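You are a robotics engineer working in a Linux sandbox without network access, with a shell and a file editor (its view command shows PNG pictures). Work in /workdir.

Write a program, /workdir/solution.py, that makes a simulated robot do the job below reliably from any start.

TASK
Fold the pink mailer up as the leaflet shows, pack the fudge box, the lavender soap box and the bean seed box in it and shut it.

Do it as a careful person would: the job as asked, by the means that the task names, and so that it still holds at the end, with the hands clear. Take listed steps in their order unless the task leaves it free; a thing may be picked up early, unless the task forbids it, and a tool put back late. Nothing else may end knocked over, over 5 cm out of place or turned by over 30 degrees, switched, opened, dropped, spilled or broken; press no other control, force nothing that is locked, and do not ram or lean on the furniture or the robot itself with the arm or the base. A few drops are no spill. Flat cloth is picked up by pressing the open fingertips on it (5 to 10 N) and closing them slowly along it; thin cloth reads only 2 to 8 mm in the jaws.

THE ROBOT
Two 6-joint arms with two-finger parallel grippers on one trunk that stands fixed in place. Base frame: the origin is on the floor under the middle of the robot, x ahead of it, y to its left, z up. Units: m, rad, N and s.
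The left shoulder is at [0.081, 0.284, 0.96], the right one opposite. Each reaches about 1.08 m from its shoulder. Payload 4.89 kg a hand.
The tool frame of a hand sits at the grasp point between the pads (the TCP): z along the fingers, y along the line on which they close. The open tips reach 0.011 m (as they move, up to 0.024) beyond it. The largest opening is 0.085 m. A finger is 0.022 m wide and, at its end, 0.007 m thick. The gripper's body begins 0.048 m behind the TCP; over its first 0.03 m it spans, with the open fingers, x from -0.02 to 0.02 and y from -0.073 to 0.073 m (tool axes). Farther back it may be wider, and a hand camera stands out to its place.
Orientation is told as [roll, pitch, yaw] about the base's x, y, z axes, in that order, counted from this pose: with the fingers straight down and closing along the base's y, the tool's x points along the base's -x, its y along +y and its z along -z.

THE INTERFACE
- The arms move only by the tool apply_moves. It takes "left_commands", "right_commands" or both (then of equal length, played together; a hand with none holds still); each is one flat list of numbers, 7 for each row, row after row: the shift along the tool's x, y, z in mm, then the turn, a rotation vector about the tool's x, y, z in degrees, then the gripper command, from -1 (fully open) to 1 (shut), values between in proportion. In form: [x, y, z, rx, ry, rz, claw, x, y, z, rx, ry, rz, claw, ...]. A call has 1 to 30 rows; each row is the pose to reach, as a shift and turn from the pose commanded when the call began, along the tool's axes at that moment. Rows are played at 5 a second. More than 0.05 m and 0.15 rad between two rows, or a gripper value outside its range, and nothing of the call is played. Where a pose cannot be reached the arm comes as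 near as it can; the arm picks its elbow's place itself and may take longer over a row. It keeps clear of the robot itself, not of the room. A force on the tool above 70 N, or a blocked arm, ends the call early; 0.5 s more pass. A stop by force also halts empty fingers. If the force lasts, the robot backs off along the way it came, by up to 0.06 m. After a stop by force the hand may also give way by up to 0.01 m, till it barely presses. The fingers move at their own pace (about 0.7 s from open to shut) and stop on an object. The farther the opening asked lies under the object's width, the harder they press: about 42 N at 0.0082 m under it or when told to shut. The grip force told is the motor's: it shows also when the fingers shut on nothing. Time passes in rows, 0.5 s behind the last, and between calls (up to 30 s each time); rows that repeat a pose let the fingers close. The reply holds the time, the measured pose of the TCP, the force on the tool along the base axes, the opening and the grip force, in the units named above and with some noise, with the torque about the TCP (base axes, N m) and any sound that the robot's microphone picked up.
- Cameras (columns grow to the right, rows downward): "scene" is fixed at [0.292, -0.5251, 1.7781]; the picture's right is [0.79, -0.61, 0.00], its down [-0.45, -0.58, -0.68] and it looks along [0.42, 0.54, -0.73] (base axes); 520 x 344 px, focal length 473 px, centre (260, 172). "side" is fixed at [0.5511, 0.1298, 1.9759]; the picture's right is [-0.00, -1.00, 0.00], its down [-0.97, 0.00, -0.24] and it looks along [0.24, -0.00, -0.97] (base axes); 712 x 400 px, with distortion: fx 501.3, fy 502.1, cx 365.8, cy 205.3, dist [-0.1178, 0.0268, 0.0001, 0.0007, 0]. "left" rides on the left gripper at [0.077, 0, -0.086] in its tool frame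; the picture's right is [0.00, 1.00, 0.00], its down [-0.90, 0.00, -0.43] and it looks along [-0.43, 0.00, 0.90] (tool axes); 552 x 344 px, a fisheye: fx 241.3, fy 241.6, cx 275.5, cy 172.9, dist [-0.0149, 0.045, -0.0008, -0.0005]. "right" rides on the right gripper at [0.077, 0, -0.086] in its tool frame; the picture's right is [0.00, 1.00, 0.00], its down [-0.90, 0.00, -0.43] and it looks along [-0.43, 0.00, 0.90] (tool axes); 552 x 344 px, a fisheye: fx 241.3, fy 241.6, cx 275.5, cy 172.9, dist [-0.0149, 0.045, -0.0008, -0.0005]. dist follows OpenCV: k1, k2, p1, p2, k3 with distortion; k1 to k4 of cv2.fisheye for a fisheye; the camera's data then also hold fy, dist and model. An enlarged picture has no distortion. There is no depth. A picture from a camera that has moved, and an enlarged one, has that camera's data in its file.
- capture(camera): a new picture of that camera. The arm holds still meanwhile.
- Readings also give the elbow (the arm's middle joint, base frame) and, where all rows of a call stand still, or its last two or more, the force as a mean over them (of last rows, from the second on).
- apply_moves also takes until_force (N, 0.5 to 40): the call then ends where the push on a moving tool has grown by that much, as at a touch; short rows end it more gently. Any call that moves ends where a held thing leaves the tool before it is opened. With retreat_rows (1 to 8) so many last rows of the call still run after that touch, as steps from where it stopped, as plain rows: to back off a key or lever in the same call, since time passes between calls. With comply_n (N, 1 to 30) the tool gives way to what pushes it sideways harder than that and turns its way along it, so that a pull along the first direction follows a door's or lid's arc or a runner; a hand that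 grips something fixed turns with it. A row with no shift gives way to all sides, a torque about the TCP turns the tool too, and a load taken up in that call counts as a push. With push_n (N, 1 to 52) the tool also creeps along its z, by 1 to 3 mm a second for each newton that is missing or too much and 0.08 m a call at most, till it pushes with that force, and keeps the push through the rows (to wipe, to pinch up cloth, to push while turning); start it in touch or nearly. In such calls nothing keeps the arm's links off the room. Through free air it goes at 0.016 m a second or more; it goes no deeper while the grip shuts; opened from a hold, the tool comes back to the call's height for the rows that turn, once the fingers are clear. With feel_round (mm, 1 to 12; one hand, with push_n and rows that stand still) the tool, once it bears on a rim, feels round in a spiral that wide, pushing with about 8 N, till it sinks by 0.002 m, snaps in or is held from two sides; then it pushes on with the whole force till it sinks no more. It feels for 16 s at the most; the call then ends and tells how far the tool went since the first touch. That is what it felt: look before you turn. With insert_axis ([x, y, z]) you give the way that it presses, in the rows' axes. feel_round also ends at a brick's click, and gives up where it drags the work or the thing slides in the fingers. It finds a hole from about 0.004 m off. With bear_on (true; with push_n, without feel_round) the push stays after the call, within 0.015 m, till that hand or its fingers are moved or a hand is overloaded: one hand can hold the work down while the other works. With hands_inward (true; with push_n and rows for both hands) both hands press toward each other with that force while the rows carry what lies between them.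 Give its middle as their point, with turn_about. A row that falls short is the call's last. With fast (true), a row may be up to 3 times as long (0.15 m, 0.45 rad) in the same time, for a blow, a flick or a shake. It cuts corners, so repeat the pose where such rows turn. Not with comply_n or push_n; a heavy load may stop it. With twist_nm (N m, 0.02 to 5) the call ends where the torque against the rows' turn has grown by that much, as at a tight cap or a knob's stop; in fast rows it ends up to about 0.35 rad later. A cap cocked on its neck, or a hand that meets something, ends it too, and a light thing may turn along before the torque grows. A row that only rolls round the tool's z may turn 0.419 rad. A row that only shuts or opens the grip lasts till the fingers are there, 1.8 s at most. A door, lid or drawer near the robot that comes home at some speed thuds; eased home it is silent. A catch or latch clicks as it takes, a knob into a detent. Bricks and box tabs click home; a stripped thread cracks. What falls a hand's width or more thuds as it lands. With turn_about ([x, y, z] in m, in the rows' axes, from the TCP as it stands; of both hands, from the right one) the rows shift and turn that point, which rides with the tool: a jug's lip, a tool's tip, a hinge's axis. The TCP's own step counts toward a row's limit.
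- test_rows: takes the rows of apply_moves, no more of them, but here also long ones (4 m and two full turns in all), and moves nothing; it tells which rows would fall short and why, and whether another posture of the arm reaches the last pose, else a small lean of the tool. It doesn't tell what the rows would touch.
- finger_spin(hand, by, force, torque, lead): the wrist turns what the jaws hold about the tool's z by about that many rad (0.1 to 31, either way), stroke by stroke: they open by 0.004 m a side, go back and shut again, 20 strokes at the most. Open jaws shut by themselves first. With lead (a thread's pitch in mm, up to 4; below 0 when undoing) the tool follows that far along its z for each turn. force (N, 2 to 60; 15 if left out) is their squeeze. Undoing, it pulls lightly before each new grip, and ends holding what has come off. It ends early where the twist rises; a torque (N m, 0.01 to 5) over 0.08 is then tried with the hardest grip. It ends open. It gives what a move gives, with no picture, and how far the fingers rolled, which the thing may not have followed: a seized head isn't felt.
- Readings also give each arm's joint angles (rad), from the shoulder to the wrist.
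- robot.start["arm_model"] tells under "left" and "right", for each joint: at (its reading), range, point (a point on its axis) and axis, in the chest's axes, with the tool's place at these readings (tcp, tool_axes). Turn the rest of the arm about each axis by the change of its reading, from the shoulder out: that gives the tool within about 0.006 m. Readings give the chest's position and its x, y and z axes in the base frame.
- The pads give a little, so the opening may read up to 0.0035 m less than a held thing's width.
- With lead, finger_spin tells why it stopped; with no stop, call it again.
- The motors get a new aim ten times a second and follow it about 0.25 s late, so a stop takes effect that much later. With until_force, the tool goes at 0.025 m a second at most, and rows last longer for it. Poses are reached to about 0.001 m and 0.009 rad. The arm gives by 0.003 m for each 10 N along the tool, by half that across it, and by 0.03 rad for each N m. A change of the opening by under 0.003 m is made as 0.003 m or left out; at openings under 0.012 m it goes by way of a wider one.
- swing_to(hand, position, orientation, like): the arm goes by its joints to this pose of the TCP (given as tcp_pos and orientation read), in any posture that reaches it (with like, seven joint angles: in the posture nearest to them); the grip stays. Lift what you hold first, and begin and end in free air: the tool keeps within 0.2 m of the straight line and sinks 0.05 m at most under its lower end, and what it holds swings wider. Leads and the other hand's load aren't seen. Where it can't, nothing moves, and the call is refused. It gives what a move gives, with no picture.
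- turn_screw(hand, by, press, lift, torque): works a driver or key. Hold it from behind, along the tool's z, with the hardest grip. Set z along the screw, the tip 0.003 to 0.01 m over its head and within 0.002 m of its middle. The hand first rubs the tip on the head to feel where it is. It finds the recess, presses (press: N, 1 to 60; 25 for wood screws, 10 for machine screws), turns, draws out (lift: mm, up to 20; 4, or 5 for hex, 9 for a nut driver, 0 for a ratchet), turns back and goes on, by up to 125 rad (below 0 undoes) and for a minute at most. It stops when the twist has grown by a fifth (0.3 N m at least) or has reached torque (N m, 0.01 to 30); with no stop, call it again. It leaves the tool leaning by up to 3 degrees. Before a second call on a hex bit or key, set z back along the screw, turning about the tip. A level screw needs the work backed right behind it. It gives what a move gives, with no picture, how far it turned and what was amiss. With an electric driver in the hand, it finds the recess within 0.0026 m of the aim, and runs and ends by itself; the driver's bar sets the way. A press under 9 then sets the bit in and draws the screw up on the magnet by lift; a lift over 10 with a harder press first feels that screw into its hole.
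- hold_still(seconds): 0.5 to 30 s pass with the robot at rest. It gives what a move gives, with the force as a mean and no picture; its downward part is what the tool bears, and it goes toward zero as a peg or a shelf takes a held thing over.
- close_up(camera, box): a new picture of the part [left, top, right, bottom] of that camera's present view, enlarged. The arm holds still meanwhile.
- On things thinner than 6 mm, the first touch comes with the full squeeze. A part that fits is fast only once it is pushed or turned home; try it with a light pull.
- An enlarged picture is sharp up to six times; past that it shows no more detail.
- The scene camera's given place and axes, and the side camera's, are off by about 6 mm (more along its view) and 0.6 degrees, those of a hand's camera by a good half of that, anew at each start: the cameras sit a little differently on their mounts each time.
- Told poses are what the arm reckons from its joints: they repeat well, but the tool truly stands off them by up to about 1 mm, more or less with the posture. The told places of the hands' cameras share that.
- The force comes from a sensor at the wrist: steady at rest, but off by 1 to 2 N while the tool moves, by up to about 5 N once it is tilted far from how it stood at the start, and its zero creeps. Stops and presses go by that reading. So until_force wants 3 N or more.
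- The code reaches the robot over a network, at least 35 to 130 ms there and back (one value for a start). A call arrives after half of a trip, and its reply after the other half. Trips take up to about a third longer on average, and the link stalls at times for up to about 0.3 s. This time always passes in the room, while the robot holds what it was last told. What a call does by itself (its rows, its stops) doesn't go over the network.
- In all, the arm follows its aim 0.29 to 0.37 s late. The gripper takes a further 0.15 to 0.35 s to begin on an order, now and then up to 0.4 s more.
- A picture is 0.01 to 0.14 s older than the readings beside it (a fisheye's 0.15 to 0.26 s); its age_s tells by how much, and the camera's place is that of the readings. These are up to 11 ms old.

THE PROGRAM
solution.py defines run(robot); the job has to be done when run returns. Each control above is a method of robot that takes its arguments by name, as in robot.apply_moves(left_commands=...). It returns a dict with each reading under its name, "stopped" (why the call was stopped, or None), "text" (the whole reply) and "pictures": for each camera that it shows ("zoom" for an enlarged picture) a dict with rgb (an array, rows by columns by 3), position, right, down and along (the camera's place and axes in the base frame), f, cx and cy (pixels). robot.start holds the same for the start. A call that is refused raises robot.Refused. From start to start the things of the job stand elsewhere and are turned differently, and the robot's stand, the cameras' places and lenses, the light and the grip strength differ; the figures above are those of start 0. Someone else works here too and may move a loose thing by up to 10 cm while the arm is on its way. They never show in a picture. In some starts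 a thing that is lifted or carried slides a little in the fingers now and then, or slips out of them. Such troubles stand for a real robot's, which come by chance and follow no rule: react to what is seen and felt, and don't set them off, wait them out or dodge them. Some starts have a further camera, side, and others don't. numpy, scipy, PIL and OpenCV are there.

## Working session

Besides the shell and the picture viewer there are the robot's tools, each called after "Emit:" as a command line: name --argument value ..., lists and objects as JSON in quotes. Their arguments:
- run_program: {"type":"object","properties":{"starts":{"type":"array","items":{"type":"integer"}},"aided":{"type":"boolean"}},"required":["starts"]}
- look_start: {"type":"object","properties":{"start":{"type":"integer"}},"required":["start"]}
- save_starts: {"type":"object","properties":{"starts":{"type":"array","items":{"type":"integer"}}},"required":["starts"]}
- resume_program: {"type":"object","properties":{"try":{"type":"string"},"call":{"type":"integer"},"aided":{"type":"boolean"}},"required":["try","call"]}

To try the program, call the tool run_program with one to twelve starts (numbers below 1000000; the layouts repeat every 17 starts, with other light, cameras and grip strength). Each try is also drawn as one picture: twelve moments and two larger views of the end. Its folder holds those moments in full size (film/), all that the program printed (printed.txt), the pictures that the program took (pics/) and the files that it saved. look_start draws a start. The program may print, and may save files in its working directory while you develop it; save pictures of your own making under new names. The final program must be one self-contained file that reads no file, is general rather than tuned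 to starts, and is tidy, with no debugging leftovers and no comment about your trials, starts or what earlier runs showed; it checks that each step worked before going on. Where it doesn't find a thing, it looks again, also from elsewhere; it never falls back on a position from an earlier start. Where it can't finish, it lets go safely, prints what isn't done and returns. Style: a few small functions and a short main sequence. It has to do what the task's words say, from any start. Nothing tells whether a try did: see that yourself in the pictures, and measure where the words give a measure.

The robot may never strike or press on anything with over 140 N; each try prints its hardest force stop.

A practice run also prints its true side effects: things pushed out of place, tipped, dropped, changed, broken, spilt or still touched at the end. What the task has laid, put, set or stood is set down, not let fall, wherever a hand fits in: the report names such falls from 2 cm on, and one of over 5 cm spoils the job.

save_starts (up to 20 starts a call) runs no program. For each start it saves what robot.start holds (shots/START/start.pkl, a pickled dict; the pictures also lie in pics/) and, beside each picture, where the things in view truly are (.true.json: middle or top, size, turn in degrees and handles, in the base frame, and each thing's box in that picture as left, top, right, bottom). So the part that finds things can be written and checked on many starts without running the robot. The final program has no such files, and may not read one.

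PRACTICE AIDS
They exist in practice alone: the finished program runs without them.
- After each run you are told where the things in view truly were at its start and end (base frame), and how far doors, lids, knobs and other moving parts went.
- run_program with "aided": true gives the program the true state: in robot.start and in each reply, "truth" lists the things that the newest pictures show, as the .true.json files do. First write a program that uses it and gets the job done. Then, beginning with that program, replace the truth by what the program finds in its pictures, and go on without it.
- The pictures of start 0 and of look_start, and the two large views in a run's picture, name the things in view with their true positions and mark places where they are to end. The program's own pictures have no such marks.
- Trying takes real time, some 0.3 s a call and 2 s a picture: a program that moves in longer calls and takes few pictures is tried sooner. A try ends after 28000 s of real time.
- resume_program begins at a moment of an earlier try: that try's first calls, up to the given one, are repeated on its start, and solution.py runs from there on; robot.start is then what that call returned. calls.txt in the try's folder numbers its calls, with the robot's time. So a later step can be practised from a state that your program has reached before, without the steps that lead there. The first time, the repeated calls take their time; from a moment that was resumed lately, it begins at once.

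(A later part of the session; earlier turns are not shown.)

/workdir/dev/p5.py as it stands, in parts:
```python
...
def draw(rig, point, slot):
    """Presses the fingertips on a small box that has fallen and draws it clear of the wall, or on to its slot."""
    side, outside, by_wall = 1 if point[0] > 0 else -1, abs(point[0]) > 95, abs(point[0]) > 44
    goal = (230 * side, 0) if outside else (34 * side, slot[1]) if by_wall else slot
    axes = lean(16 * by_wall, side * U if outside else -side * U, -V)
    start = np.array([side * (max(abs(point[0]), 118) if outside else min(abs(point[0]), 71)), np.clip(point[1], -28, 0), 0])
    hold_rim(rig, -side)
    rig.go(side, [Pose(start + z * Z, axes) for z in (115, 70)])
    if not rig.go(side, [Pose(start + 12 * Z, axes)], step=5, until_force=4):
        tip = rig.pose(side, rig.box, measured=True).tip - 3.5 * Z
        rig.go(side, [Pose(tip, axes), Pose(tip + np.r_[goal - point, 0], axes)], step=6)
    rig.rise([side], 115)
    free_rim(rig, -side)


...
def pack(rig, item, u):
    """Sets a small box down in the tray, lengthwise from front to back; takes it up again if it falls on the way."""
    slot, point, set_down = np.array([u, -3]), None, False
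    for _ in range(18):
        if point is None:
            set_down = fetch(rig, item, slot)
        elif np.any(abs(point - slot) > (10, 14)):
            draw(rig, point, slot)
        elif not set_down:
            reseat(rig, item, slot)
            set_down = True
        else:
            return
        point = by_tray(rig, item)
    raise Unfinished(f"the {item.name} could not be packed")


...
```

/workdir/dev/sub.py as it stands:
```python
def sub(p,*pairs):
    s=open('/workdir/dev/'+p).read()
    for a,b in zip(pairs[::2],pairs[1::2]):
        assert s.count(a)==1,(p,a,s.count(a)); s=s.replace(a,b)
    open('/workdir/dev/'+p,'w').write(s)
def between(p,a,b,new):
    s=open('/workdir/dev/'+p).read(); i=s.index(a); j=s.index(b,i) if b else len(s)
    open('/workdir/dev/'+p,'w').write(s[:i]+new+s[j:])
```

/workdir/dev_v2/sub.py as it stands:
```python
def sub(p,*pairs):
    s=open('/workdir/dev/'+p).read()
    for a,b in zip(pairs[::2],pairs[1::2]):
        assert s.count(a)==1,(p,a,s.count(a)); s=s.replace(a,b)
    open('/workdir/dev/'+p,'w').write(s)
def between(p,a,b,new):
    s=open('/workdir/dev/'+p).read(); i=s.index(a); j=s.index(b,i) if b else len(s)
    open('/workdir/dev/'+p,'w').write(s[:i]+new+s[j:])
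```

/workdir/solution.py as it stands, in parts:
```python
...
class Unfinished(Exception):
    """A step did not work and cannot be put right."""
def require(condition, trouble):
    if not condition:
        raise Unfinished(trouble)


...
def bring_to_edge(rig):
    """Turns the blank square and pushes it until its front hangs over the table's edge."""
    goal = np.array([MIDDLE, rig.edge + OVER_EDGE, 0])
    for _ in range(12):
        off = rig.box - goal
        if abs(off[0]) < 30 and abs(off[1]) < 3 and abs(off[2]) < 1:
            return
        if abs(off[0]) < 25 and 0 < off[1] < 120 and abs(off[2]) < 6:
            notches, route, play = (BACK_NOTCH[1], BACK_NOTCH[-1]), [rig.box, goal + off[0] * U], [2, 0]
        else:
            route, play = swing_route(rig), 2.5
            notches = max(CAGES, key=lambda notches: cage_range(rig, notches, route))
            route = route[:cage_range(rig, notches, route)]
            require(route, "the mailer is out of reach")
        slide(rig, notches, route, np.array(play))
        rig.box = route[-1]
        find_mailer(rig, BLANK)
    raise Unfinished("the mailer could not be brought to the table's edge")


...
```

Emit:
resume_program --try "043_start34" --call 692 --aided true

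```text
start 34: the program ran to its end; ended at 1340 s after 24 calls; force stops 0; side effects: gift soap was dropped, not set down; lavender soap box was let fall 6 cm into its place; bean seed box was let fall 5 cm into its place; picture: runs/044_start34/film.png
truly, at the start (base frame, m): pink mailer middle [0.796, 0.148, 0.741], turned -77.0 degrees; fudge box middle [0.816, 0.474, 0.749], turned -41.0 degrees; pink mailer inside top [0.8, 0.149, 0.743], turned -77.0 degrees; lavender soap box middle [0.84, -0.193, 0.749], turned -71.0 degrees; bean seed box middle [0.925, -0.216, 0.749], turned 3.0 degrees; pink mailer left front ear middle [0.687, 0.244, 0.741], turned to -0.0 degrees (shut 90.0, open 0.0); pink mailer left inner wall middle [0.75, 0.341, 0.741], turned to 0.0 degrees (shut 90.0, open 0.0); pink mailer left wall top middle [0.758, 0.308, 0.741], turned to 0.0 degrees (shut 90.0, open 0.0); pink mailer left outer wall middle [0.766, 0.274, 0.741], turned to -0.0 degrees (shut 90.0, open 0.0); pink mailer right front ear middle [0.741, 0.013, 0.741], turned to -0.0 degrees (shut 90.0, open 0.0); pink mailer front wall middle [0.713, 0.128, 0.741], turned to 0.0 degrees (shut 90.0, open 0.0); pink mailer left back ear middle [0.85, 0.283, 0.741], turned to 0.0 degrees (shut 90.0, open 0.0); pink mailer right inner wall middle [0.841, -0.046, 0.741], turned to 0.0 degrees (shut 90.0, open 0.0); pink mailer right wall top middle [0.834, -0.013, 0.741], turned to 0.0 degrees (shut 90.0, open 0.0); pink mailer right outer wall middle [0.826, 0.021, 0.741], turned to -0.0 degrees (shut 90.0, open 0.0); pink mailer back wall middle [0.879, 0.167, 0.741], turned to -0.0 degrees (shut 90.0, open 0.0)
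truly, at the end (base frame, m): pink mailer middle [0.714, -0.002, 0.741], turned -89.0 degrees; fudge box middle [0.712, 0.056, 0.752], turned 2.0 degrees; pink mailer inside top [0.718, -0.002, 0.743], turned -89.0 degrees; lavender soap box middle [0.718, -0.006, 0.752], turned 0.0 degrees; bean seed box middle [0.711, -0.067, 0.752], turned 1.0 degrees; pink mailer right lid wing middle [0.769, -0.084, 0.862], turned to 101.0 degrees (shut 90.0, open 0.0); pink mailer left lid wing middle [0.767, 0.081, 0.862], turned to 101.3 degrees (shut 90.0, open 0.0); pink mailer right wall top middle [0.715, -0.097, 0.805], turned to 83.4 degrees (shut 90.0, open 0.0); pink mailer left wall top middle [0.713, 0.093, 0.805], turned to 84.0 degrees (shut 90.0, open 0.0); pink mailer right outer wall middle [0.715, -0.1, 0.773], turned to 89.6 degrees (shut 90.0, open 0.0); pink mailer left outer wall middle [0.713, 0.097, 0.773], turned to 89.6 degrees (shut 90.0, open 0.0); pink mailer right inner wall middle [0.715, -0.093, 0.774], turned to 95.9 degrees (shut 90.0, open 0.0); pink mailer left inner wall middle [0.713, 0.089, 0.774], turned to 95.3 degrees (shut 90.0, open 0.0); pink mailer left back ear middle [0.743, 0.093, 0.772], turned to 89.5 degrees (shut 90.0, open 0.0); pink mailer tuck flap middle [0.792, -0.001, 0.923], turned to 61.1 degrees (shut 90.0, open 0.0); pink mailer lid middle [0.789, -0.001, 0.853], turned to -22.7 degrees (shut 90.0, open 0.0)
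truly, parts that move: pink mailer left front ear turns from 90 (shut) to 0 (open) degrees: -0 at the start, -0 to 90.1 on the way, 90 at the end; pink mailer left inner wall turns from 90 (shut) to 0 (open) degrees: 0 at the start, 0 to 96 on the way, 95.3 at the end; pink mailer left wall top turns from 90 (shut) to 0 (open) degrees: 0 at the start, 0 to 84 on the way, 84 at the end; pink mailer left outer wall turns from 90 (shut) to 0 (open) degrees: -0 at the start, -0 to 90.4 on the way, 89.6 at the end; pink mailer right front ear turns from 90 (shut) to 0 (open) degrees: -0 at the start, -0 to -0 on the way, -0 at the end; pink mailer front wall turns from 90 (shut) to 0 (open) degrees: 0 at the start, 0 to 89.8 on the way, 89.8 at the end; pink mailer left back ear turns from 90 (shut) to 0 (open) degrees: 0 at the start, 0 to 89.5 on the way, 89.5 at the end; pink mailer right inner wall turns from 90 (shut) to 0 (open) degrees: 0 at the start, 0 to 98.3 on the way, 95.9 at the end
[65.  -8.3]
```

```bash
cd /workdir; dev/lg 044_start34 "^#" 190 | sed -E 's/(\| box\[[^]]*\]).*/\1/; s/STOP.*asked[^|]*/STOP /' | head -14; dev/mont 044_start34 2 1.2 $(ls runs/044_start34/pics | grep right.png | grep -v ^000 | sed -n '1p;5p' | sed 's/.png//')
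```

```text
== runs/044_start34
#693 hold_rim:887 t=1314 | l [-100. -7.5 74.4] F[-1.2 -0.4 0.3] op54.8 | box[2.2 -2.8 0.7]
#694 hold_rim:888 t=1316 | l [-97.6 -6.7 63.9] F[-2. -3.9 21.1] op56.4 | box[2.2 -2.8 0.7]
#695 t=1319 | l [-97.6 -6.6 63.9] F[-2.2 -4.4 21.8] op56.4 | r [63.6 -7.9 26.] F[-0.8 -0.1 0.7] | box[2.2 -2.8 0.7]
#696 t=1320 | l [-97.6 -6.6 63.9] F[-2.1 -4. 21.2] op56.4 | r [63.7 -7.2 21.8] F[0. -0.7 6.3] | box[2.2 -2.8 0.7]
#697 t=1321 | l [-97.6 -6.7 63.9] F[-1.8 -3.9 21.] op56.4 | r [60. -7.2 22.8] F[1.7 -1.1 7.2] | box[2.2 -2.8 0.7]
#699 t=1322 | l [-97.6 -6.6 63.9] F[-1.4 -3.8 21.5] op56.4 | r [55.3 -7.1 22.] F[0.4 -1.3 5.6] | box[2.2 -2.8 0.7]
#701 t=1323 | l [-97.6 -6.6 63.9] F[-2.5 -3.9 21.3] op56.4 | r [51.5 -7.4 21.7] F[-1.5 -1.3 5.8] | box[2.2 -2.8 0.7]
#703 t=1324 | l [-97.6 -6.6 63.9] F[-2.5 -3.9 21.] op56.4 | r [48.4 -7.3 21.] F[-0.3 0.1 5.5] | box[2.2 -2.8 0.7]
#705 t=1326 | l [-97.6 -6.5 63.8] F[-1.8 -4.1 21.4] op56.4 | r [43.9 -7.7 18.9] F[-0.5 -0.2 0.] | box[2.2 -2.8 0.7]
#707 rise:198 t=1327 | l [-97.6 -6.5 63.8] F[-2.1 -3.5 21.2] op56.4 | r [44.8 -7.7 114.9] F[-1.1 0.2 -0.2] | box[2.2 -2.8 0.7]
#708 free_rim:892 t=1328 | l [-118. -7.9 87.7] F[0.2 -1.5 -0.5] op54.8 STOP row 4 (left hand): LEFT | box[2.2 -2.8 0.7]
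#709 free_rim:892 t=1330 | l [-170.5 -8.4 129.9] F[0.4 -0.8 -0.1] op54.8 | r [44.2 -7.3 115.1] F[-0.8 -0.2 0.] | box[2.2 -2.8 0.7]
#710 stand_by:665<free_rim t=1333 | l [-230.1 -30.2 170.4] F[-0.3 0.5 0.6] | r [230.1 -30.3 169.6] F[-1. 0.4 0.2] | box[2.2 -2.8 0.7]
(413, 1324, 3)
```

View /workdir/my/m.png

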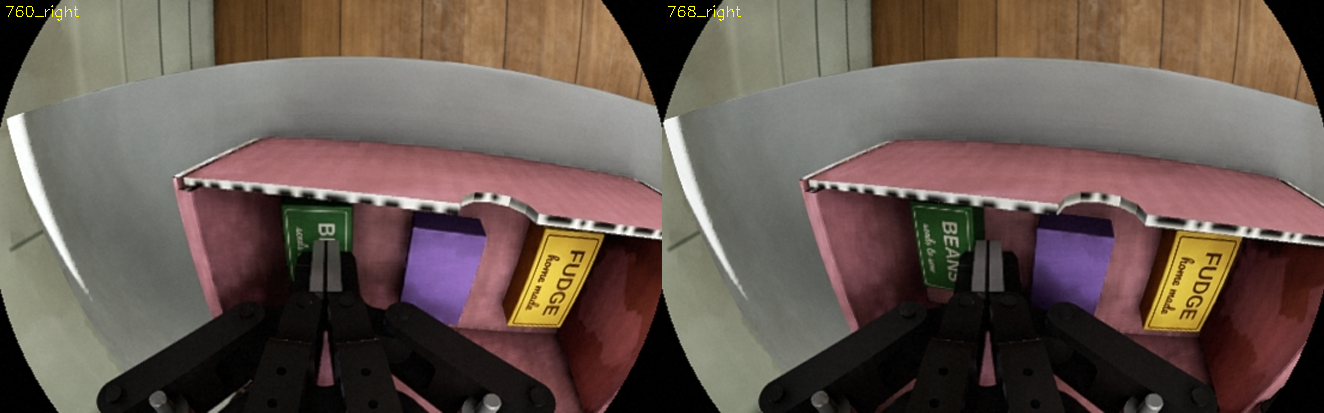

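```bash
cd /workdir/dev; python3 - <<'E'
from sub import *
sub('p5.py','for _ in range(18):','for _ in range(12):','''    raise Unfinished(f"the {item.name} could not be packed")
''','''    require(point is not None and abs(point[0]) < 80, f"the {item.name} could not be packed")
''','.tip - 3.5 * Z','.tip - 3 * Z')
E
cd ..; for s in 34 38 44 45 48 50; do tail -3 runs/037_start$s/log.txt | grep -oE "\b(RLW|LLW|L|TF)=-?[0-9]+" | tail -4 | tr '\n' ' '; echo; done; dev/all dbg.py; python3 -m pyflakes solution.py 2>&1 | head
```

```text
LLW=102 L=91 TF=89 RLW=101 
RLW=101 TF=88 L=91 LLW=101 
LLW=101 RLW=101 L=91 TF=88 
RLW=101 LLW=101 L=91 TF=89 
RLW=101 L=91 LLW=101 TF=89 
LLW=101 TF=88 L=91 RLW=101 
python3.13: No module named pyflakes
```

Emit:
run_program --starts '[42,43,36,47,59,63,66,71,77,80,88,92]' --aided true

```text
start 42: the program ran to its end; ended at 760 s after 377 calls; force stops 0; side effects: none; picture: runs/045_start42/film.png
truly, at the start (base frame, m): pink mailer middle [0.778, -0.01, 0.741], turned 137.0 degrees; fudge box middle [0.734, 0.336, 0.749], turned 85.0 degrees; pink mailer inside top [0.775, -0.013, 0.743], turned 137.0 degrees; lavender soap box middle [0.728, -0.367, 0.749], turned 162.0 degrees; bean seed box middle [0.975, -0.235, 0.749], turned -51.0 degrees; pink mailer tuck flap middle [0.608, -0.193, 0.741], turned to -0.0 degrees (shut 90.0, open 0.0); pink mailer right front ear middle [0.749, 0.133, 0.741], turned to -0.0 degrees (shut 90.0, open 0.0); pink mailer right inner wall middle [0.632, 0.126, 0.741], turned to 0.0 degrees (shut 90.0, open 0.0); pink mailer right wall top middle [0.657, 0.102, 0.741], turned to 0.0 degrees (shut 90.0, open 0.0); pink mailer right outer wall middle [0.683, 0.079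, 0.741], turned to -0.0 degrees (shut 90.0, open 0.0); pink mailer left lid wing middle [0.743, -0.209, 0.741], turned to 0.0 degrees (shut 90.0, open 0.0); pink mailer lid middle [0.663, -0.134, 0.741], turned to -0.0 degrees (shut 90.0, open 0.0); pink mailer right back ear middle [0.634, 0.009, 0.741], turned to 0.0 degrees (shut 90.0, open 0.0); pink mailer front wall middle [0.836, 0.052, 0.741], turned to 0.0 degrees (shut 90.0, open 0.0); pink mailer right lid wing middle [0.582, -0.059, 0.741], turned to 0.0 degrees (shut 90.0, open 0.0); pink mailer left back ear middle [0.808, -0.152, 0.741], turned to 0.0 degrees (shut 90.0, open 0.0)
truly, at the end (base frame, m): pink mailer middle [0.704, 0.014, 0.741], turned -89.0 degrees; fudge box middle [0.702, 0.068, 0.752], turned 2.0 degrees; pink mailer inside top [0.708, 0.014, 0.743], turned -89.0 degrees; lavender soap box middle [0.706, -0.039, 0.752], turned 180.0 degrees; bean seed box middle [0.705, 0.014, 0.752], turned 1.0 degrees; pink mailer right wall top middle [0.706, -0.081, 0.805], turned to 80.1 degrees (shut 90.0, open 0.0); pink mailer left wall top middle [0.701, 0.109, 0.805], turned to 81.5 degrees (shut 90.0, open 0.0); pink mailer right outer wall middle [0.706, -0.085, 0.773], turned to 89.6 degrees (shut 90.0, open 0.0); pink mailer left outer wall middle [0.701, 0.112, 0.773], turned to 89.6 degrees (shut 90.0, open 0.0); pink mailer right front ear middle [0.675, -0.082, 0.772], turned to 89.5 degrees (shut 90.0, open 0.0); pink mailer left front ear middle [0.671, 0.108, 0.772], turned to 89.5 degrees (shut 90.0, open 0.0); pink mailer right inner wall middle [0.706, -0.078, 0.775], turned to 99.2 degrees (shut 90.0, open 0.0); pink mailer left inner wall middle [0.701, 0.105, 0.775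], turned to 97.7 degrees (shut 90.0, open 0.0); pink mailer right lid wing middle [0.707, -0.069, 0.78], turned to 100.5 degrees (shut 90.0, open 0.0); pink mailer left lid wing middle [0.703, 0.096, 0.78], turned to 101.1 degrees (shut 90.0, open 0.0); pink mailer right back ear middle [0.735, -0.081, 0.771], turned to 89.5 degrees (shut 90.0, open 0.0)
truly, parts that move: pink mailer tuck flap turns from 90 (shut) to 0 (open) degrees: -0 at the start, -0 to 115.2 on the way, 88.6 at the end; pink mailer right front ear turns from 90 (shut) to 0 (open) degrees: -0 at the start, -18.8 to 153.4 on the way, 89.5 at the end; pink mailer right inner wall turns from 90 (shut) to 0 (open) degrees: 0 at the start, -0.4 to 109.3 on the way, 99.2 at the end; pink mailer right wall top turns from 90 (shut) to 0 (open) degrees: 0 at the start, -0.6 to 88.8 on the way, 80.1 at the end; pink mailer right outer wall turns from 90 (shut) to 0 (open) degrees: -0 at the start, -1.8 to 90.5 on the way, 89.6 at the end; pink mailer left lid wing turns from 90 (shut) to 0 (open) degrees: 0 at the start, 0 to 172 on the way, 101.1 at the end; pink mailer lid turns from 90 (shut) to 0 (open) degrees: -0 at the start, -45.5 to 91 on the way, 91 at the end; pink mailer right back ear turns from 90 (shut) to 0 (open) degrees: 0 at the start, -25.2 to 144.4 on the way, 89.5 at the end

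start 43: the program ran to its end; ended at 692 s after 332 calls; force stops 0; side effects: none; picture: runs/045_start43/film.png
truly, at the start (base frame, m): pink mailer middle [0.746, -0.017, 0.741], turned -111.0 degrees; fudge box middle [0.798, 0.297, 0.749], turned 103.0 degrees; pink mailer inside top [0.749, -0.018, 0.743], turned -111.0 degrees; lavender soap box middle [0.878, -0.399, 0.749], turned -107.0 degrees; bean seed box middle [0.7, -0.398, 0.749], turned -130.0 degrees; pink mailer right inner wall middle [0.674, -0.203, 0.741], turned to 0.0 degrees (shut 90.0, open 0.0); pink mailer right wall top middle [0.686, -0.171, 0.741], turned to 0.0 degrees (shut 90.0, open 0.0); pink mailer right outer wall middle [0.699, -0.138, 0.741], turned to -0.0 degrees (shut 90.0, open 0.0); pink mailer front wall middle [0.666, 0.014, 0.741], turned to 0.0 degrees (shut 90.0, open 0.0); pink mailer left front ear middle [0.71, 0.124, 0.741], turned to -0.0 degrees (shut 90.0, open 0.0); pink mailer right front ear middle [0.624, -0.097, 0.741], turned to -0.0 degrees (shut 90.0, open 0.0); pink mailer right back ear middle [0.781, -0.158, 0.741], turned to 0.0 degrees (shut 90.0, open 0.0); pink mailer left outer wall middle [0.792, 0.104, 0.741], turned to -0.0 degrees (shut 90.0, open 0.0); pink mailer left wall top middle [0.805, 0.137, 0.741], turned to 0.0 degrees (shut 90.0, open 0.0); pink mailer right lid wing middle [0.864, -0.181, 0.741], turned to 0.0 degrees (shut 90.0, open 0.0); pink mailer left inner wall middle [0.817, 0.169, 0.741], turned to 0.0 degrees (shut 90.0, open 0.0)
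truly, at the end (base frame, m): pink mailer middle [0.656, 0.014, 0.741], turned -89.0 degrees; fudge box middle [0.654, 0.067, 0.752], turned -178.0 degrees; pink mailer inside top [0.66, 0.014, 0.743], turned -89.0 degrees; lavender soap box middle [0.656, -0.04, 0.752], turned 180.0 degrees; bean seed box middle [0.656, 0.014, 0.752], turned -179.0 degrees; pink mailer right wall top middle [0.658, -0.081, 0.805], turned to 81.9 degrees (shut 90.0, open 0.0); pink mailer left wall top middle [0.653, 0.109, 0.805], turned to 81.1 degrees (shut 90.0, open 0.0); pink mailer right outer wall middle [0.658, -0.084, 0.773], turned to 89.6 degrees (shut 90.0, open 0.0); pink mailer left outer wall middle [0.653, 0.113, 0.773], turned to 89.6 degrees (shut 90.0, open 0.0); pink mailer right front ear middle [0.628, -0.082, 0.772], turned to 89.5 degrees (shut 90.0, open 0.0); pink mailer left front ear middle [0.623, 0.108, 0.772], turned to 89.5 degrees (shut 90.0, open 0.0); pink mailer right inner wall middle [0.658, -0.077, 0.774], turned to 97.4 degrees (shut 90.0, open 0.0); pink mailer left inner wall middle [0.653, 0.105, 0.775], turned to 98.2 degrees (shut 90.0, open 0.0); pink mailer right lid wing middle [0.659, -0.068, 0.779], turned to 101.1 degrees (shut 90.0, open 0.0); pink mailer left lid wing middle [0.655, 0.097, 0.779], turned to 101.1 degrees (shut 90.0, open 0.0); pink mailer right back ear middle [0.688, -0.08, 0.771], turned to 89.5 degrees (shut 90.0, open 0.0)
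truly, parts that move: pink mailer right inner wall turns from 90 (shut) to 0 (open) degrees: 0 at the start, 0 to 110.1 on the way, 97.4 at the end; pink mailer right wall top turns from 90 (shut) to 0 (open) degrees: 0 at the start, 0 to 91.1 on the way, 81.9 at the end; pink mailer right outer wall turns from 90 (shut) to 0 (open) degrees: -0 at the start, -0 to 90.4 on the way, 89.6 at the end; pink mailer front wall turns from 90 (shut) to 0 (open) degrees: 0 at the start, -1.1 to 142.4 on the way, 89.2 at the end; pink mailer left front ear turns from 90 (shut) to 0 (open) degrees: -0 at the start, -16.7 to 151.5 on the way, 89.5 at the end; pink mailer right front ear turns from 90 (shut) to 0 (open) degrees: -0 at the start, -16.7 to 154 on the way, 89.5 at the end; pink mailer right back ear turns from 90 (shut) to 0 (open) degrees: 0 at the start, -25.1 to 143.3 on the way, 89.5 at the end; pink mailer left outer wall turns from 90 (shut) to 0 (open) degrees: -0 at the start, -0 to 90.4 on the way, 89.6 at the end

start 36: the program ran to its end; ended at 721 s after 346 calls; force stops 0; side effects: none; picture: runs/045_start36/film.png
truly, at the start (base frame, m): pink mailer middle [0.802, 0.104, 0.741], turned 43.0 degrees; fudge box middle [0.764, 0.496, 0.749], turned 164.0 degrees; pink mailer inside top [0.799, 0.107, 0.743], turned 43.0 degrees; lavender soap box middle [0.893, -0.162, 0.749], turned 142.0 degrees; bean seed box middle [0.885, -0.088, 0.749], turned 5.0 degrees; pink mailer left inner wall middle [0.655, -0.031, 0.741], turned to 0.0 degrees (shut 90.0, open 0.0); pink mailer left wall top middle [0.681, -0.008, 0.741], turned to 0.0 degrees (shut 90.0, open 0.0); pink mailer tuck flap middle [0.633, 0.288, 0.741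], turned to -0.0 degrees (shut 90.0, open 0.0); pink mailer left outer wall middle [0.706, 0.016, 0.741], turned to -0.0 degrees (shut 90.0, open 0.0); pink mailer left front ear middle [0.772, -0.038, 0.741], turned to -0.0 degrees (shut 90.0, open 0.0); pink mailer left back ear middle [0.658, 0.085, 0.741], turned to 0.0 degrees (shut 90.0, open 0.0); pink mailer lid middle [0.687, 0.229, 0.741], turned to -0.0 degrees (shut 90.0, open 0.0); pink mailer left lid wing middle [0.606, 0.154, 0.741], turned to 0.0 degrees (shut 90.0, open 0.0); pink mailer right lid wing middle [0.769, 0.303, 0.741], turned to 0.0 degrees (shut 90.0, open 0.0); pink mailer back wall middle [0.744, 0.167, 0.741], turned to -0.0 degrees (shut 90.0, open 0.0); pink mailer front wall middle [0.86, 0.041, 0.741], turned to 0.0 degrees (shut 90.0, open 0.0)
truly, at the end (base frame, m): pink mailer middle [0.657, 0.01, 0.741], turned -87.0 degrees; fudge box middle [0.655, 0.065, 0.752], turned -176.0 degrees; pink mailer inside top [0.661, 0.011, 0.743], turned -87.0 degrees; lavender soap box middle [0.661, -0.041, 0.752], turned -178.0 degrees; bean seed box middle [0.658, 0.011, 0.752], turned 3.0 degrees; pink mailer right wall top middle [0.662, -0.085, 0.805], turned to 80.2 degrees (shut 90.0, open 0.0); pink mailer left wall top middle [0.652, 0.105, 0.805], turned to 81.3 degrees (shut 90.0, open 0.0); pink mailer right outer wall middle [0.662, -0.088, 0.773], turned to 89.6 degrees (shut 90.0, open 0.0); pink mailer left outer wall middle [0.652, 0.109, 0.773], turned to 89.6 degrees (shut 90.0, open 0.0); pink mailer right front ear middle [0.632, -0.086, 0.772], turned to 89.5 degrees (shut 90.0, open 0.0); pink mailer left front ear middle [0.622, 0.104, 0.772], turned to 89.5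 degrees (shut 90.0, open 0.0); pink mailer right inner wall middle [0.662, -0.081, 0.775], turned to 99.1 degrees (shut 90.0, open 0.0); pink mailer left inner wall middle [0.652, 0.102, 0.775], turned to 98.0 degrees (shut 90.0, open 0.0); pink mailer right lid wing middle [0.663, -0.072, 0.779], turned to 101.3 degrees (shut 90.0, open 0.0); pink mailer left lid wing middle [0.654, 0.093, 0.779], turned to 101.1 degrees (shut 90.0, open 0.0); pink mailer right back ear middle [0.692, -0.083, 0.771], turned to 89.5 degrees (shut 90.0, open 0.0)
truly, parts that move: pink mailer left inner wall turns from 90 (shut) to 0 (open) degrees: 0 at the start, 0 to 109.1 on the way, 98 at the end; pink mailer left wall top turns from 90 (shut) to 0 (open) degrees: 0 at the start, 0 to 99.6 on the way, 81.3 at the end; pink mailer tuck flap turns from 90 (shut) to 0 (open) degrees: -0 at the start, -0 to 115.2 on the way, 88.2 at the end; pink mailer left outer wall turns from 90 (shut) to 0 (open) degrees: -0 at the start, -31.1 to 90.4 on the way, 89.6 at the end; pink mailer left front ear turns from 90 (shut) to 0 (open) degrees: -0 at the start, -31.2 to 153.7 on the way, 89.5 at the end; pink mailer left back ear turns from 90 (shut) to 0 (open) degrees: 0 at the start, -24.5 to 144.8 on the way, 89.5 at the end; pink mailer lid turns from 90 (shut) to 0 (open) degrees: -0 at the start, -45.7 to 91.4 on the way, 91.4 at the end; pink mailer left lid wing turns from 90 (shut) to 0 (open) degrees: 0 at the start, 0 to 172 on the way, 101.1 at the end

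start 47: the program ran to its end; ended at 732 s after 368 calls; force stops 0; side effects: none; picture: runs/045_start47/film.png
truly, at the start (base frame, m): pink mailer middle [0.799, -0.073, 0.741], turned 41.0 degrees; fudge box middle [0.736, 0.404, 0.749], turned 42.0 degrees; pink mailer inside top [0.797, -0.07, 0.743], turned 41.0 degrees; lavender soap box middle [0.765, -0.294, 0.749], turned -21.0 degrees; bean seed box middle [0.985, -0.315, 0.749], turned 162.0 degrees; pink mailer left inner wall middle [0.65, -0.204, 0.741], turned to 0.0 degrees (shut 90.0, open 0.0); pink mailer left front ear middle [0.766, -0.215, 0.741], turned to -0.0 degrees (shut 90.0, open 0.0); pink mailer tuck flap middle [0.635, 0.115, 0.741], turned to -0.0 degrees (shut 90.0, open 0.0); pink mailer right lid wing middle [0.771, 0.127, 0.741], turned to 0.0 degrees (shut 90.0, open 0.0); pink mailer left wall top middle [0.675, -0.182, 0.741], turned to -0.0 degrees (shut 90.0, open 0.0); pink mailer left outer wall middle [0.702, -0.159, 0.741], turned to -0.0 degrees (shut 90.0, open 0.0); pink mailer lid middle [0.688, 0.054, 0.741], turned to -0.0 degrees (shut 90.0, open 0.0); pink mailer right back ear middle [0.833, 0.068, 0.741], turned to 0.0 degrees (shut 90.0, open 0.0); pink mailer left back ear middle [0.655, -0.088, 0.741], turned to 0.0 degrees (shut 90.0, open 0.0); pink mailer front wall middle [0.856, -0.137, 0.741], turned to 0.0 degrees (shut 90.0, open 0.0); pink mailer back wall middle [0.743, -0.009, 0.741], turned to -0.0 degrees (shut 90.0, open 0.0)
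truly, at the end (base frame, m): pink mailer middle [0.71, 0.012, 0.741], turned -89.0 degrees; fudge box middle [0.708, 0.066, 0.752], turned 2.0 degrees; pink mailer inside top [0.714, 0.012, 0.743], turned -89.0 degrees; lavender soap box middle [0.713, -0.041, 0.752], turned -1.0 degrees; bean seed box middle [0.713, 0.013, 0.752], turned -180.0 degrees; pink mailer right wall top middle [0.712, -0.084, 0.805], turned to 80.4 degrees (shut 90.0, open 0.0); pink mailer left wall top middle [0.708, 0.107, 0.805], turned to 81.4 degrees (shut 90.0, open 0.0); pink mailer right outer wall middle [0.712, -0.087, 0.773], turned to 89.6 degrees (shut 90.0, open 0.0); pink mailer left outer wall middle [0.708, 0.11, 0.773], turned to 89.6 degrees (shut 90.0, open 0.0); pink mailer right front ear middle [0.681, -0.084, 0.772], turned to 89.5 degrees (shut 90.0, open 0.0); pink mailer left front ear middle [0.678, 0.106, 0.772], turned to 89.5 degrees (shut 90.0, open 0.0); pink mailer right inner wall middle [0.712, -0.08, 0.775], turned to 98.8 degrees (shut 90.0, open 0.0); pink mailer left inner wall middle [0.708, 0.103, 0.775], turned to 97.9 degrees (shut 90.0, open 0.0); pink mailer right lid wing middle [0.713, -0.071, 0.779], turned to 99.6 degrees (shut 90.0, open 0.0); pink mailer left lid wing middle [0.71, 0.094, 0.78], turned to 100.6 degrees (shut 90.0, open 0.0); pink mailer right back ear middle [0.741, -0.083, 0.771], turned to 89.5 degrees (shut 90.0, open 0.0)
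truly, parts that move: pink mailer left inner wall turns from 90 (shut) to 0 (open) degrees: 0 at the start, -0.2 to 106.4 on the way, 97.9 at the end; pink mailer left front ear turns from 90 (shut) to 0 (open) degrees: -0 at the start, -17.7 to 152.9 on the way, 89.5 at the end; pink mailer tuck flap turns from 90 (shut) to 0 (open) degrees: -0 at the start, -0 to 115.3 on the way, 88.1 at the end; pink mailer right lid wing turns from 90 (shut) to 0 (open) degrees: 0 at the start, 0 to 170.2 on the way, 99.6 at the end; pink mailer left wall top turns from 90 (shut) to 0 (open) degrees: -0 at the start, -0.3 to 99.5 on the way, 81.4 at the end; pink mailer left outer wall turns from 90 (shut) to 0 (open) degrees: -0 at the start, -2.1 to 90.4 on the way, 89.6 at the end; pink mailer lid turns from 90 (shut) to 0 (open) degrees: -0 at the start, -45.6 to 91.5 on the way, 91.5 at the end; pink mailer right back ear turns from 90 (shut) to 0 (open) degrees: 0 at the start, -25.4 to 142.8 on the way, 89.5 at the end

start 59: the program ran to its end; ended at 727 s after 351 calls; force stops 0; side effects: none; picture: runs/045_start59/film.png
truly, at the start (base frame, m): pink mailer middle [0.778, -0.01, 0.741], turned 137.0 degrees; fudge box middle [0.734, 0.336, 0.749], turned 85.0 degrees; pink mailer inside top [0.775, -0.013, 0.743], turned 137.0 degrees; lavender soap box middle [0.728, -0.367, 0.749], turned 162.0 degrees; bean seed box middle [0.975, -0.235, 0.749], turned -51.0 degrees; pink mailer tuck flap middle [0.608, -0.193, 0.741], turned to -0.0 degrees (shut 90.0, open 0.0); pink mailer left lid wing middle [0.743, -0.209, 0.741], turned to 0.0 degrees (shut 90.0, open 0.0); pink mailer lid middle [0.663, -0.134, 0.741], turned to -0.0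 degrees (shut 90.0, open 0.0); pink mailer right front ear middle [0.749, 0.133, 0.741], turned to -0.0 degrees (shut 90.0, open 0.0); pink mailer right inner wall middle [0.632, 0.126, 0.741], turned to 0.0 degrees (shut 90.0, open 0.0); pink mailer right wall top middle [0.657, 0.102, 0.741], turned to 0.0 degrees (shut 90.0, open 0.0); pink mailer right lid wing middle [0.582, -0.059, 0.741], turned to 0.0 degrees (shut 90.0, open 0.0); pink mailer left back ear middle [0.808, -0.152, 0.741], turned to 0.0 degrees (shut 90.0, open 0.0); pink mailer right outer wall middle [0.683, 0.079, 0.741], turned to -0.0 degrees (shut 90.0, open 0.0); pink mailer back wall middle [0.72, -0.073, 0.741], turned to -0.0 degrees (shut 90.0, open 0.0); pink mailer front wall middle [0.836, 0.052, 0.741], turned to 0.0 degrees (shut 90.0, open 0.0)
truly, at the end (base frame, m): pink mailer middle [0.711, 0.015, 0.741], turned -88.0 degrees; fudge box middle [0.71, 0.069, 0.752], turned 3.0 degrees; pink mailer inside top [0.715, 0.015, 0.743], turned -88.0 degrees; lavender soap box middle [0.715, -0.038, 0.752], turned -179.0 degrees; bean seed box middle [0.715, 0.016, 0.752], turned 2.0 degrees; pink mailer right wall top middle [0.715, -0.08, 0.805], turned to 80.2 degrees (shut 90.0, open 0.0); pink mailer left wall top middle [0.707, 0.11, 0.805], turned to 81.1 degrees (shut 90.0, open 0.0); pink mailer right outer wall middle [0.715, -0.084, 0.773], turned to 89.6 degrees (shut 90.0, open 0.0); pink mailer left outer wall middle [0.707, 0.113, 0.773], turned to 89.6 degrees (shut 90.0, open 0.0); pink mailer right front ear middle [0.685, -0.082, 0.772], turned to 89.5 degrees (shut 90.0, open 0.0); pink mailer left front ear middle [0.677, 0.108, 0.772], turned to 89.5 degrees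 (shut 90.0, open 0.0); pink mailer right inner wall middle [0.715, -0.077, 0.775], turned to 99.1 degrees (shut 90.0, open 0.0); pink mailer left inner wall middle [0.707, 0.106, 0.775], turned to 98.1 degrees (shut 90.0, open 0.0); pink mailer right lid wing middle [0.716, -0.068, 0.78], turned to 101.4 degrees (shut 90.0, open 0.0); pink mailer left lid wing middle [0.709, 0.097, 0.78], turned to 101.4 degrees (shut 90.0, open 0.0); pink mailer right back ear middle [0.745, -0.079, 0.771], turned to 89.5 degrees (shut 90.0, open 0.0)
truly, parts that move: pink mailer tuck flap turns from 90 (shut) to 0 (open) degrees: -0 at the start, -0 to 115.2 on the way, 88.6 at the end; pink mailer left lid wing turns from 90 (shut) to 0 (open) degrees: 0 at the start, 0 to 172 on the way, 101.4 at the end; pink mailer lid turns from 90 (shut) to 0 (open) degrees: -0 at the start, -44.3 to 91 on the way, 91 at the end; pink mailer right front ear turns from 90 (shut) to 0 (open) degrees: -0 at the start, -18.6 to 151.3 on the way, 89.5 at the end; pink mailer right inner wall turns from 90 (shut) to 0 (open) degrees: 0 at the start, -0.2 to 109.7 on the way, 99.1 at the end; pink mailer right wall top turns from 90 (shut) to 0 (open) degrees: 0 at the start, -0.3 to 90.6 on the way, 80.2 at the end; pink mailer right lid wing turns from 90 (shut) to 0 (open) degrees: 0 at the start, 0 to 172 on the way, 101.4 at the end; pink mailer left back ear turns from 90 (shut) to 0 (open) degrees: 0 at the start, -23.1 to 144.3 on the way, 89.5 at the end

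start 63: the program ran to its end; ended at 664 s after 312 calls; force stops 0; side effects: none; picture: runs/045_start63/film.png
truly, at the start (base frame, m): pink mailer middle [0.754, -0.017, 0.741], turned -103.0 degrees; fudge box middle [0.946, 0.263, 0.749], turned -136.0 degrees; pink mailer inside top [0.758, -0.018, 0.743], turned -103.0 degrees; lavender soap box middle [0.959, -0.273, 0.749], turned -30.0 degrees; bean seed box middle [0.711, -0.418, 0.749], turned 158.0 degrees; pink mailer left front ear middle [0.699, 0.118, 0.741], turned to -0.0 degrees (shut 90.0, open 0.0); pink mailer right inner wall middle [0.709, -0.211, 0.741], turned to 0.0 degrees (shut 90.0, open 0.0); pink mailer left inner wall middle [0.799, 0.177, 0.741], turned to 0.0 degrees (shut 90.0, open 0.0); pink mailer left wall top middle [0.791, 0.144, 0.741], turned to 0.0 degrees (shut 90.0, open 0.0); pink mailer left outer wall middle [0.783, 0.11, 0.741], turned to -0.0 degrees (shut 90.0, open 0.0); pink mailer front wall middle [0.671, 0.002, 0.741], turned to 0.0 degrees (shut 90.0, open 0.0); pink mailer right wall top middle [0.717, -0.178, 0.741], turned to 0.0 degrees (shut 90.0, open 0.0); pink mailer right outer wall middle [0.725, -0.144, 0.741], turned to -0.0 degrees (shut 90.0, open 0.0); pink mailer right front ear middle [0.645, -0.114, 0.741], turned to -0.0 degrees (shut 90.0, open 0.0); pink mailer left back ear middle [0.863, 0.08, 0.741], turned to 0.0 degrees (shut 90.0, open 0.0); pink mailer right back ear middle [0.809, -0.152, 0.741], turned to 0.0 degrees (shut 90.0, open 0.0)
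truly, at the end (base frame, m): pink mailer middle [0.71, 0.013, 0.741], turned -88.0 degrees; fudge box middle [0.709, 0.067, 0.752], turned -177.0 degrees; pink mailer inside top [0.714, 0.013, 0.743], turned -88.0 degrees; lavender soap box middle [0.713, -0.04, 0.752], turned 1.0 degrees; bean seed box middle [0.712, 0.013, 0.752], turned -179.0 degrees; pink mailer left wall top middle [0.706, 0.108, 0.805], turned to 81.6 degrees (shut 90.0, open 0.0); pink mailer right wall top middle [0.713, -0.082, 0.805], turned to 80.0 degrees (shut 90.0, open 0.0); pink mailer left outer wall middle [0.706, 0.112, 0.773], turned to 89.6 degrees (shut 90.0, open 0.0); pink mailer right outer wall middle [0.713, -0.085, 0.773], turned to 89.6 degrees (shut 90.0, open 0.0); pink mailer left front ear middle [0.676, 0.107, 0.772], turned to 89.5 degrees (shut 90.0, open 0.0); pink mailer right front ear middle [0.683, -0.083, 0.772], turned to 89.5 degrees (shut 90.0, open 0.0); pink mailer left inner wall middle [0.707, 0.104, 0.775], turned to 97.7 degrees (shut 90.0, open 0.0); pink mailer right inner wall middle [0.713, -0.078, 0.775], turned to 99.3 degrees (shut 90.0, open 0.0); pink mailer left lid wing middle [0.708, 0.096, 0.78], turned to 101.4 degrees (shut 90.0, open 0.0); pink mailer right lid wing middle [0.714, -0.069, 0.78], turned to 100.8 degrees (shut 90.0, open 0.0); pink mailer left back ear middle [0.736, 0.109, 0.771], turned to 89.5 degrees (shut 90.0, open 0.0)
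truly, parts that move: pink mailer left front ear turns from 90 (shut) to 0 (open) degrees: -0 at the start, -17.2 to 152.8 on the way, 89.5 at the end; pink mailer right inner wall turns from 90 (shut) to 0 (open) degrees: 0 at the start, 0 to 109.4 on the way, 99.3 at the end; pink mailer left inner wall turns from 90 (shut) to 0 (open) degrees: 0 at the start, 0 to 107.6 on the way, 97.7 at the end; pink mailer left wall top turns from 90 (shut) to 0 (open) degrees: 0 at the start, 0 to 99.6 on the way, 81.6 at the end; pink mailer left outer wall turns from 90 (shut) to 0 (open) degrees: -0 at the start, -0 to 90.4 on the way, 89.6 at the end; pink mailer front wall turns from 90 (shut) to 0 (open) degrees: 0 at the start, -1 to 142.6 on the way, 89.3 at the end; pink mailer right wall top turns from 90 (shut) to 0 (open) degrees: 0 at the start, 0 to 91.3 on the way, 80 at the end; pink mailer right outer wall turns from 90 (shut) to 0 (open) degrees: -0 at the start, -0 to 90.4 on the way, 89.6 at the end

start 66: the program ran to its end; ended at 728 s after 342 calls; force stops 0; side effects: none; picture: runs/045_start66/film.png
truly, at the start (base frame, m): pink mailer middle [0.819, 0.108, 0.741], turned 132.0 degrees; fudge box middle [0.748, 0.436, 0.749], turned -19.0 degrees; pink mailer inside top [0.816, 0.105, 0.743], turned 132.0 degrees; lavender soap box middle [0.81, -0.222, 0.749], turned 138.0 degrees; bean seed box middle [0.686, -0.264, 0.749], turned 63.0 degrees; pink mailer right inner wall middle [0.684, 0.254, 0.741], turned to 0.0 degrees (shut 90.0, open 0.0); pink mailer right wall top middle [0.707, 0.229, 0.741], turned to 0.0 degrees (shut 90.0, open 0.0); pink mailer right outer wall middle [0.731, 0.203, 0.741],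 turned to -0.0 degrees (shut 90.0, open 0.0); pink mailer right back ear middle [0.676, 0.138, 0.741], turned to 0.0 degrees (shut 90.0, open 0.0); pink mailer right front ear middle [0.8, 0.252, 0.741], turned to -0.0 degrees (shut 90.0, open 0.0); pink mailer right lid wing middle [0.619, 0.074, 0.741], turned to 0.0 degrees (shut 90.0, open 0.0); pink mailer tuck flap middle [0.634, -0.061, 0.741], turned to -0.0 degrees (shut 90.0, open 0.0); pink mailer left lid wing middle [0.768, -0.088, 0.741], turned to 0.0 degrees (shut 90.0, open 0.0); pink mailer lid middle [0.694, -0.007, 0.741], turned to -0.0 degrees (shut 90.0, open 0.0); pink mailer back wall middle [0.755, 0.05, 0.741], turned to -0.0 degrees (shut 90.0, open 0.0); pink mailer front wall middle [0.881, 0.165, 0.741], turned to 0.0 degrees (shut 90.0, open 0.0)
truly, at the end (base frame, m): pink mailer middle [0.655, 0.022, 0.741], turned -90.0 degrees; fudge box middle [0.654, 0.077, 0.752], turned 1.0 degrees; pink mailer inside top [0.659, 0.022, 0.743], turned -90.0 degrees; lavender soap box middle [0.656, -0.03, 0.752], turned 179.0 degrees; bean seed box middle [0.653, 0.024, 0.752], turned 0.0 degrees; pink mailer right wall top middle [0.655, -0.073, 0.805], turned to 80.5 degrees (shut 90.0, open 0.0); pink mailer left wall top middle [0.654, 0.118, 0.805], turned to 82.2 degrees (shut 90.0, open 0.0); pink mailer right outer wall middle [0.655, -0.076, 0.773], turned to 89.6 degrees (shut 90.0, open 0.0); pink mailer left outer wall middle [0.654, 0.121, 0.773], turned to 89.6 degrees (shut 90.0, open 0.0); pink mailer right front ear middle [0.625, -0.073, 0.772], turned to 89.5 degrees (shut 90.0, open 0.0); pink mailer left front ear middle [0.623, 0.117, 0.772], turned to 89.5 degrees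 (shut 90.0, open 0.0); pink mailer right inner wall middle [0.655, -0.069, 0.775], turned to 98.8 degrees (shut 90.0, open 0.0); pink mailer left inner wall middle [0.654, 0.114, 0.774], turned to 97.1 degrees (shut 90.0, open 0.0); pink mailer right lid wing middle [0.656, -0.06, 0.78], turned to 100.3 degrees (shut 90.0, open 0.0); pink mailer left lid wing middle [0.655, 0.105, 0.78], turned to 101.1 degrees (shut 90.0, open 0.0); pink mailer right back ear middle [0.685, -0.072, 0.771], turned to 89.5 degrees (shut 90.0, open 0.0)
truly, parts that move: pink mailer right inner wall turns from 90 (shut) to 0 (open) degrees: 0 at the start, 0 to 109.4 on the way, 98.8 at the end; pink mailer right wall top turns from 90 (shut) to 0 (open) degrees: 0 at the start, 0 to 89.6 on the way, 80.5 at the end; pink mailer right outer wall turns from 90 (shut) to 0 (open) degrees: -0 at the start, -12 to 90.6 on the way, 89.6 at the end; pink mailer right back ear turns from 90 (shut) to 0 (open) degrees: 0 at the start, -25.6 to 142.1 on the way, 89.5 at the end; pink mailer right front ear turns from 90 (shut) to 0 (open) degrees: -0 at the start, -18.5 to 155.4 on the way, 89.5 at the end; pink mailer right lid wing turns from 90 (shut) to 0 (open) degrees: 0 at the start, 0 to 171 on the way, 100.3 at the end; pink mailer tuck flap turns from 90 (shut) to 0 (open) degrees: -0 at the start, -0 to 115.2 on the way, 88.8 at the end; pink mailer left lid wing turns from 90 (shut) to 0 (open) degrees: 0 at the start, -1.2 to 172 on the way, 101.1 at the end

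start 71: the program ran to its end; ended at 792 s after 369 calls; force stops 0; side effects: none; picture: runs/045_start71/film.png
truly, at the start (base frame, m): pink mailer middle [0.796, 0.007, 0.741], turned 83.0 degrees; fudge box middle [0.794, 0.326, 0.749], turned -117.0 degrees; pink mailer inside top [0.792, 0.008, 0.743], turned 83.0 degrees; lavender soap box middle [0.971, -0.239, 0.749], turned -95.0 degrees; bean seed box middle [0.724, -0.289, 0.749], turned 96.0 degrees; pink mailer right lid wing middle [0.64, 0.136, 0.741], turned to 0.0 degrees (shut 90.0, open 0.0); pink mailer left inner wall middle [0.774, -0.191, 0.741], turned to 0.0 degrees (shut 90.0, open 0.0); pink mailer right back ear middle [0.726, 0.135, 0.741], turned to 0.0 degrees (shut 90.0, open 0.0); pink mailer left wall top middle [0.778, -0.157, 0.741], turned to 0.0 degrees (shut 90.0, open 0.0); pink mailer left back ear middle [0.699, -0.101, 0.741], turned to 0.0 degrees (shut 90.0, open 0.0); pink mailer left lid wing middle [0.615, -0.083, 0.741], turned to 0.0 degrees (shut 90.0, open 0.0); pink mailer left outer wall middle [0.782, -0.122, 0.741], turned to -0.0 degrees (shut 90.0, open 0.0); pink mailer right inner wall middle [0.819, 0.205, 0.741], turned to 0.0 degrees (shut 90.0, open 0.0); pink mailer lid middle [0.628, 0.027, 0.741], turned to -0.0 degrees (shut 90.0, open 0.0); pink mailer right wall top middle [0.815, 0.171, 0.741], turned to 0.0 degrees (shut 90.0, open 0.0); pink mailer tuck flap middle [0.548, 0.036, 0.741], turned to -0.0 degrees (shut 90.0, open 0.0)
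truly, at the end (base frame, m): pink mailer middle [0.709, 0.011, 0.741], turned -88.0 degrees; fudge box middle [0.709, 0.065, 0.752], turned -177.0 degrees; pink mailer inside top [0.713, 0.011, 0.743], turned -88.0 degrees; lavender soap box middle [0.709, -0.042, 0.752], turned -179.0 degrees; bean seed box middle [0.706, 0.011, 0.752], turned 2.0 degrees; pink mailer left wall top middle [0.705, 0.106, 0.805], turned to 80.9 degrees (shut 90.0, open 0.0); pink mailer right wall top middle [0.712, -0.084, 0.805], turned to 80.9 degrees (shut 90.0, open 0.0); pink mailer left outer wall middle [0.705, 0.11, 0.773], turned to 89.6 degrees (shut 90.0, open 0.0); pink mailer right outer wall middle [0.713, -0.087, 0.773], turned to 89.6 degrees (shut 90.0, open 0.0); pink mailer left front ear middle [0.675, 0.105, 0.772], turned to 89.5 degrees (shut 90.0, open 0.0); pink mailer right front ear middle [0.682, -0.085, 0.772], turned to 89.5 degrees (shut 90.0, open 0.0); pink mailer left inner wall middle [0.705, 0.102, 0.775], turned to 98.4 degrees (shut 90.0, open 0.0); pink mailer right inner wall middle [0.712, -0.08, 0.775], turned to 98.4 degrees (shut 90.0, open 0.0); pink mailer left lid wing middle [0.707, 0.094, 0.779], turned to 101.2 degrees (shut 90.0, open 0.0); pink mailer right lid wing middle [0.713, -0.071, 0.779], turned to 101.4 degrees (shut 90.0, open 0.0); pink mailer left back ear middle [0.735, 0.107, 0.771], turned to 89.5 degrees (shut 90.0, open 0.0)
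truly, parts that move: pink mailer right lid wing turns from 90 (shut) to 0 (open) degrees: 0 at the start, 0 to 172 on the way, 101.4 at the end; pink mailer left inner wall turns from 90 (shut) to 0 (open) degrees: 0 at the start, -0.6 to 109.9 on the way, 98.4 at the end; pink mailer right back ear turns from 90 (shut) to 0 (open) degrees: 0 at the start, -22.5 to 144.7 on the way, 89.5 at the end; pink mailer left wall top turns from 90 (shut) to 0 (open) degrees: 0 at the start, -0.7 to 99.5 on the way, 80.9 at the end; pink mailer left back ear turns from 90 (shut) to 0 (open) degrees: 0 at the start, -22.5 to 145.7 on the way, 89.5 at the end; pink mailer left lid wing turns from 90 (shut) to 0 (open) degrees: 0 at the start, 0 to 172 on the way, 101.2 at the end; pink mailer left outer wall turns from 90 (shut) to 0 (open) degrees: -0 at the start, -1.4 to 90.4 on the way, 89.6 at the end; pink mailer right inner wall turns from 90 (shut) to 0 (open) degrees: 0 at the start, 0 to 109.3 on the way, 98.4 at the end

start 77: the program ran to its end; ended at 689 s after 333 calls; force stops 0; side effects: none; picture: runs/045_start77/film.png
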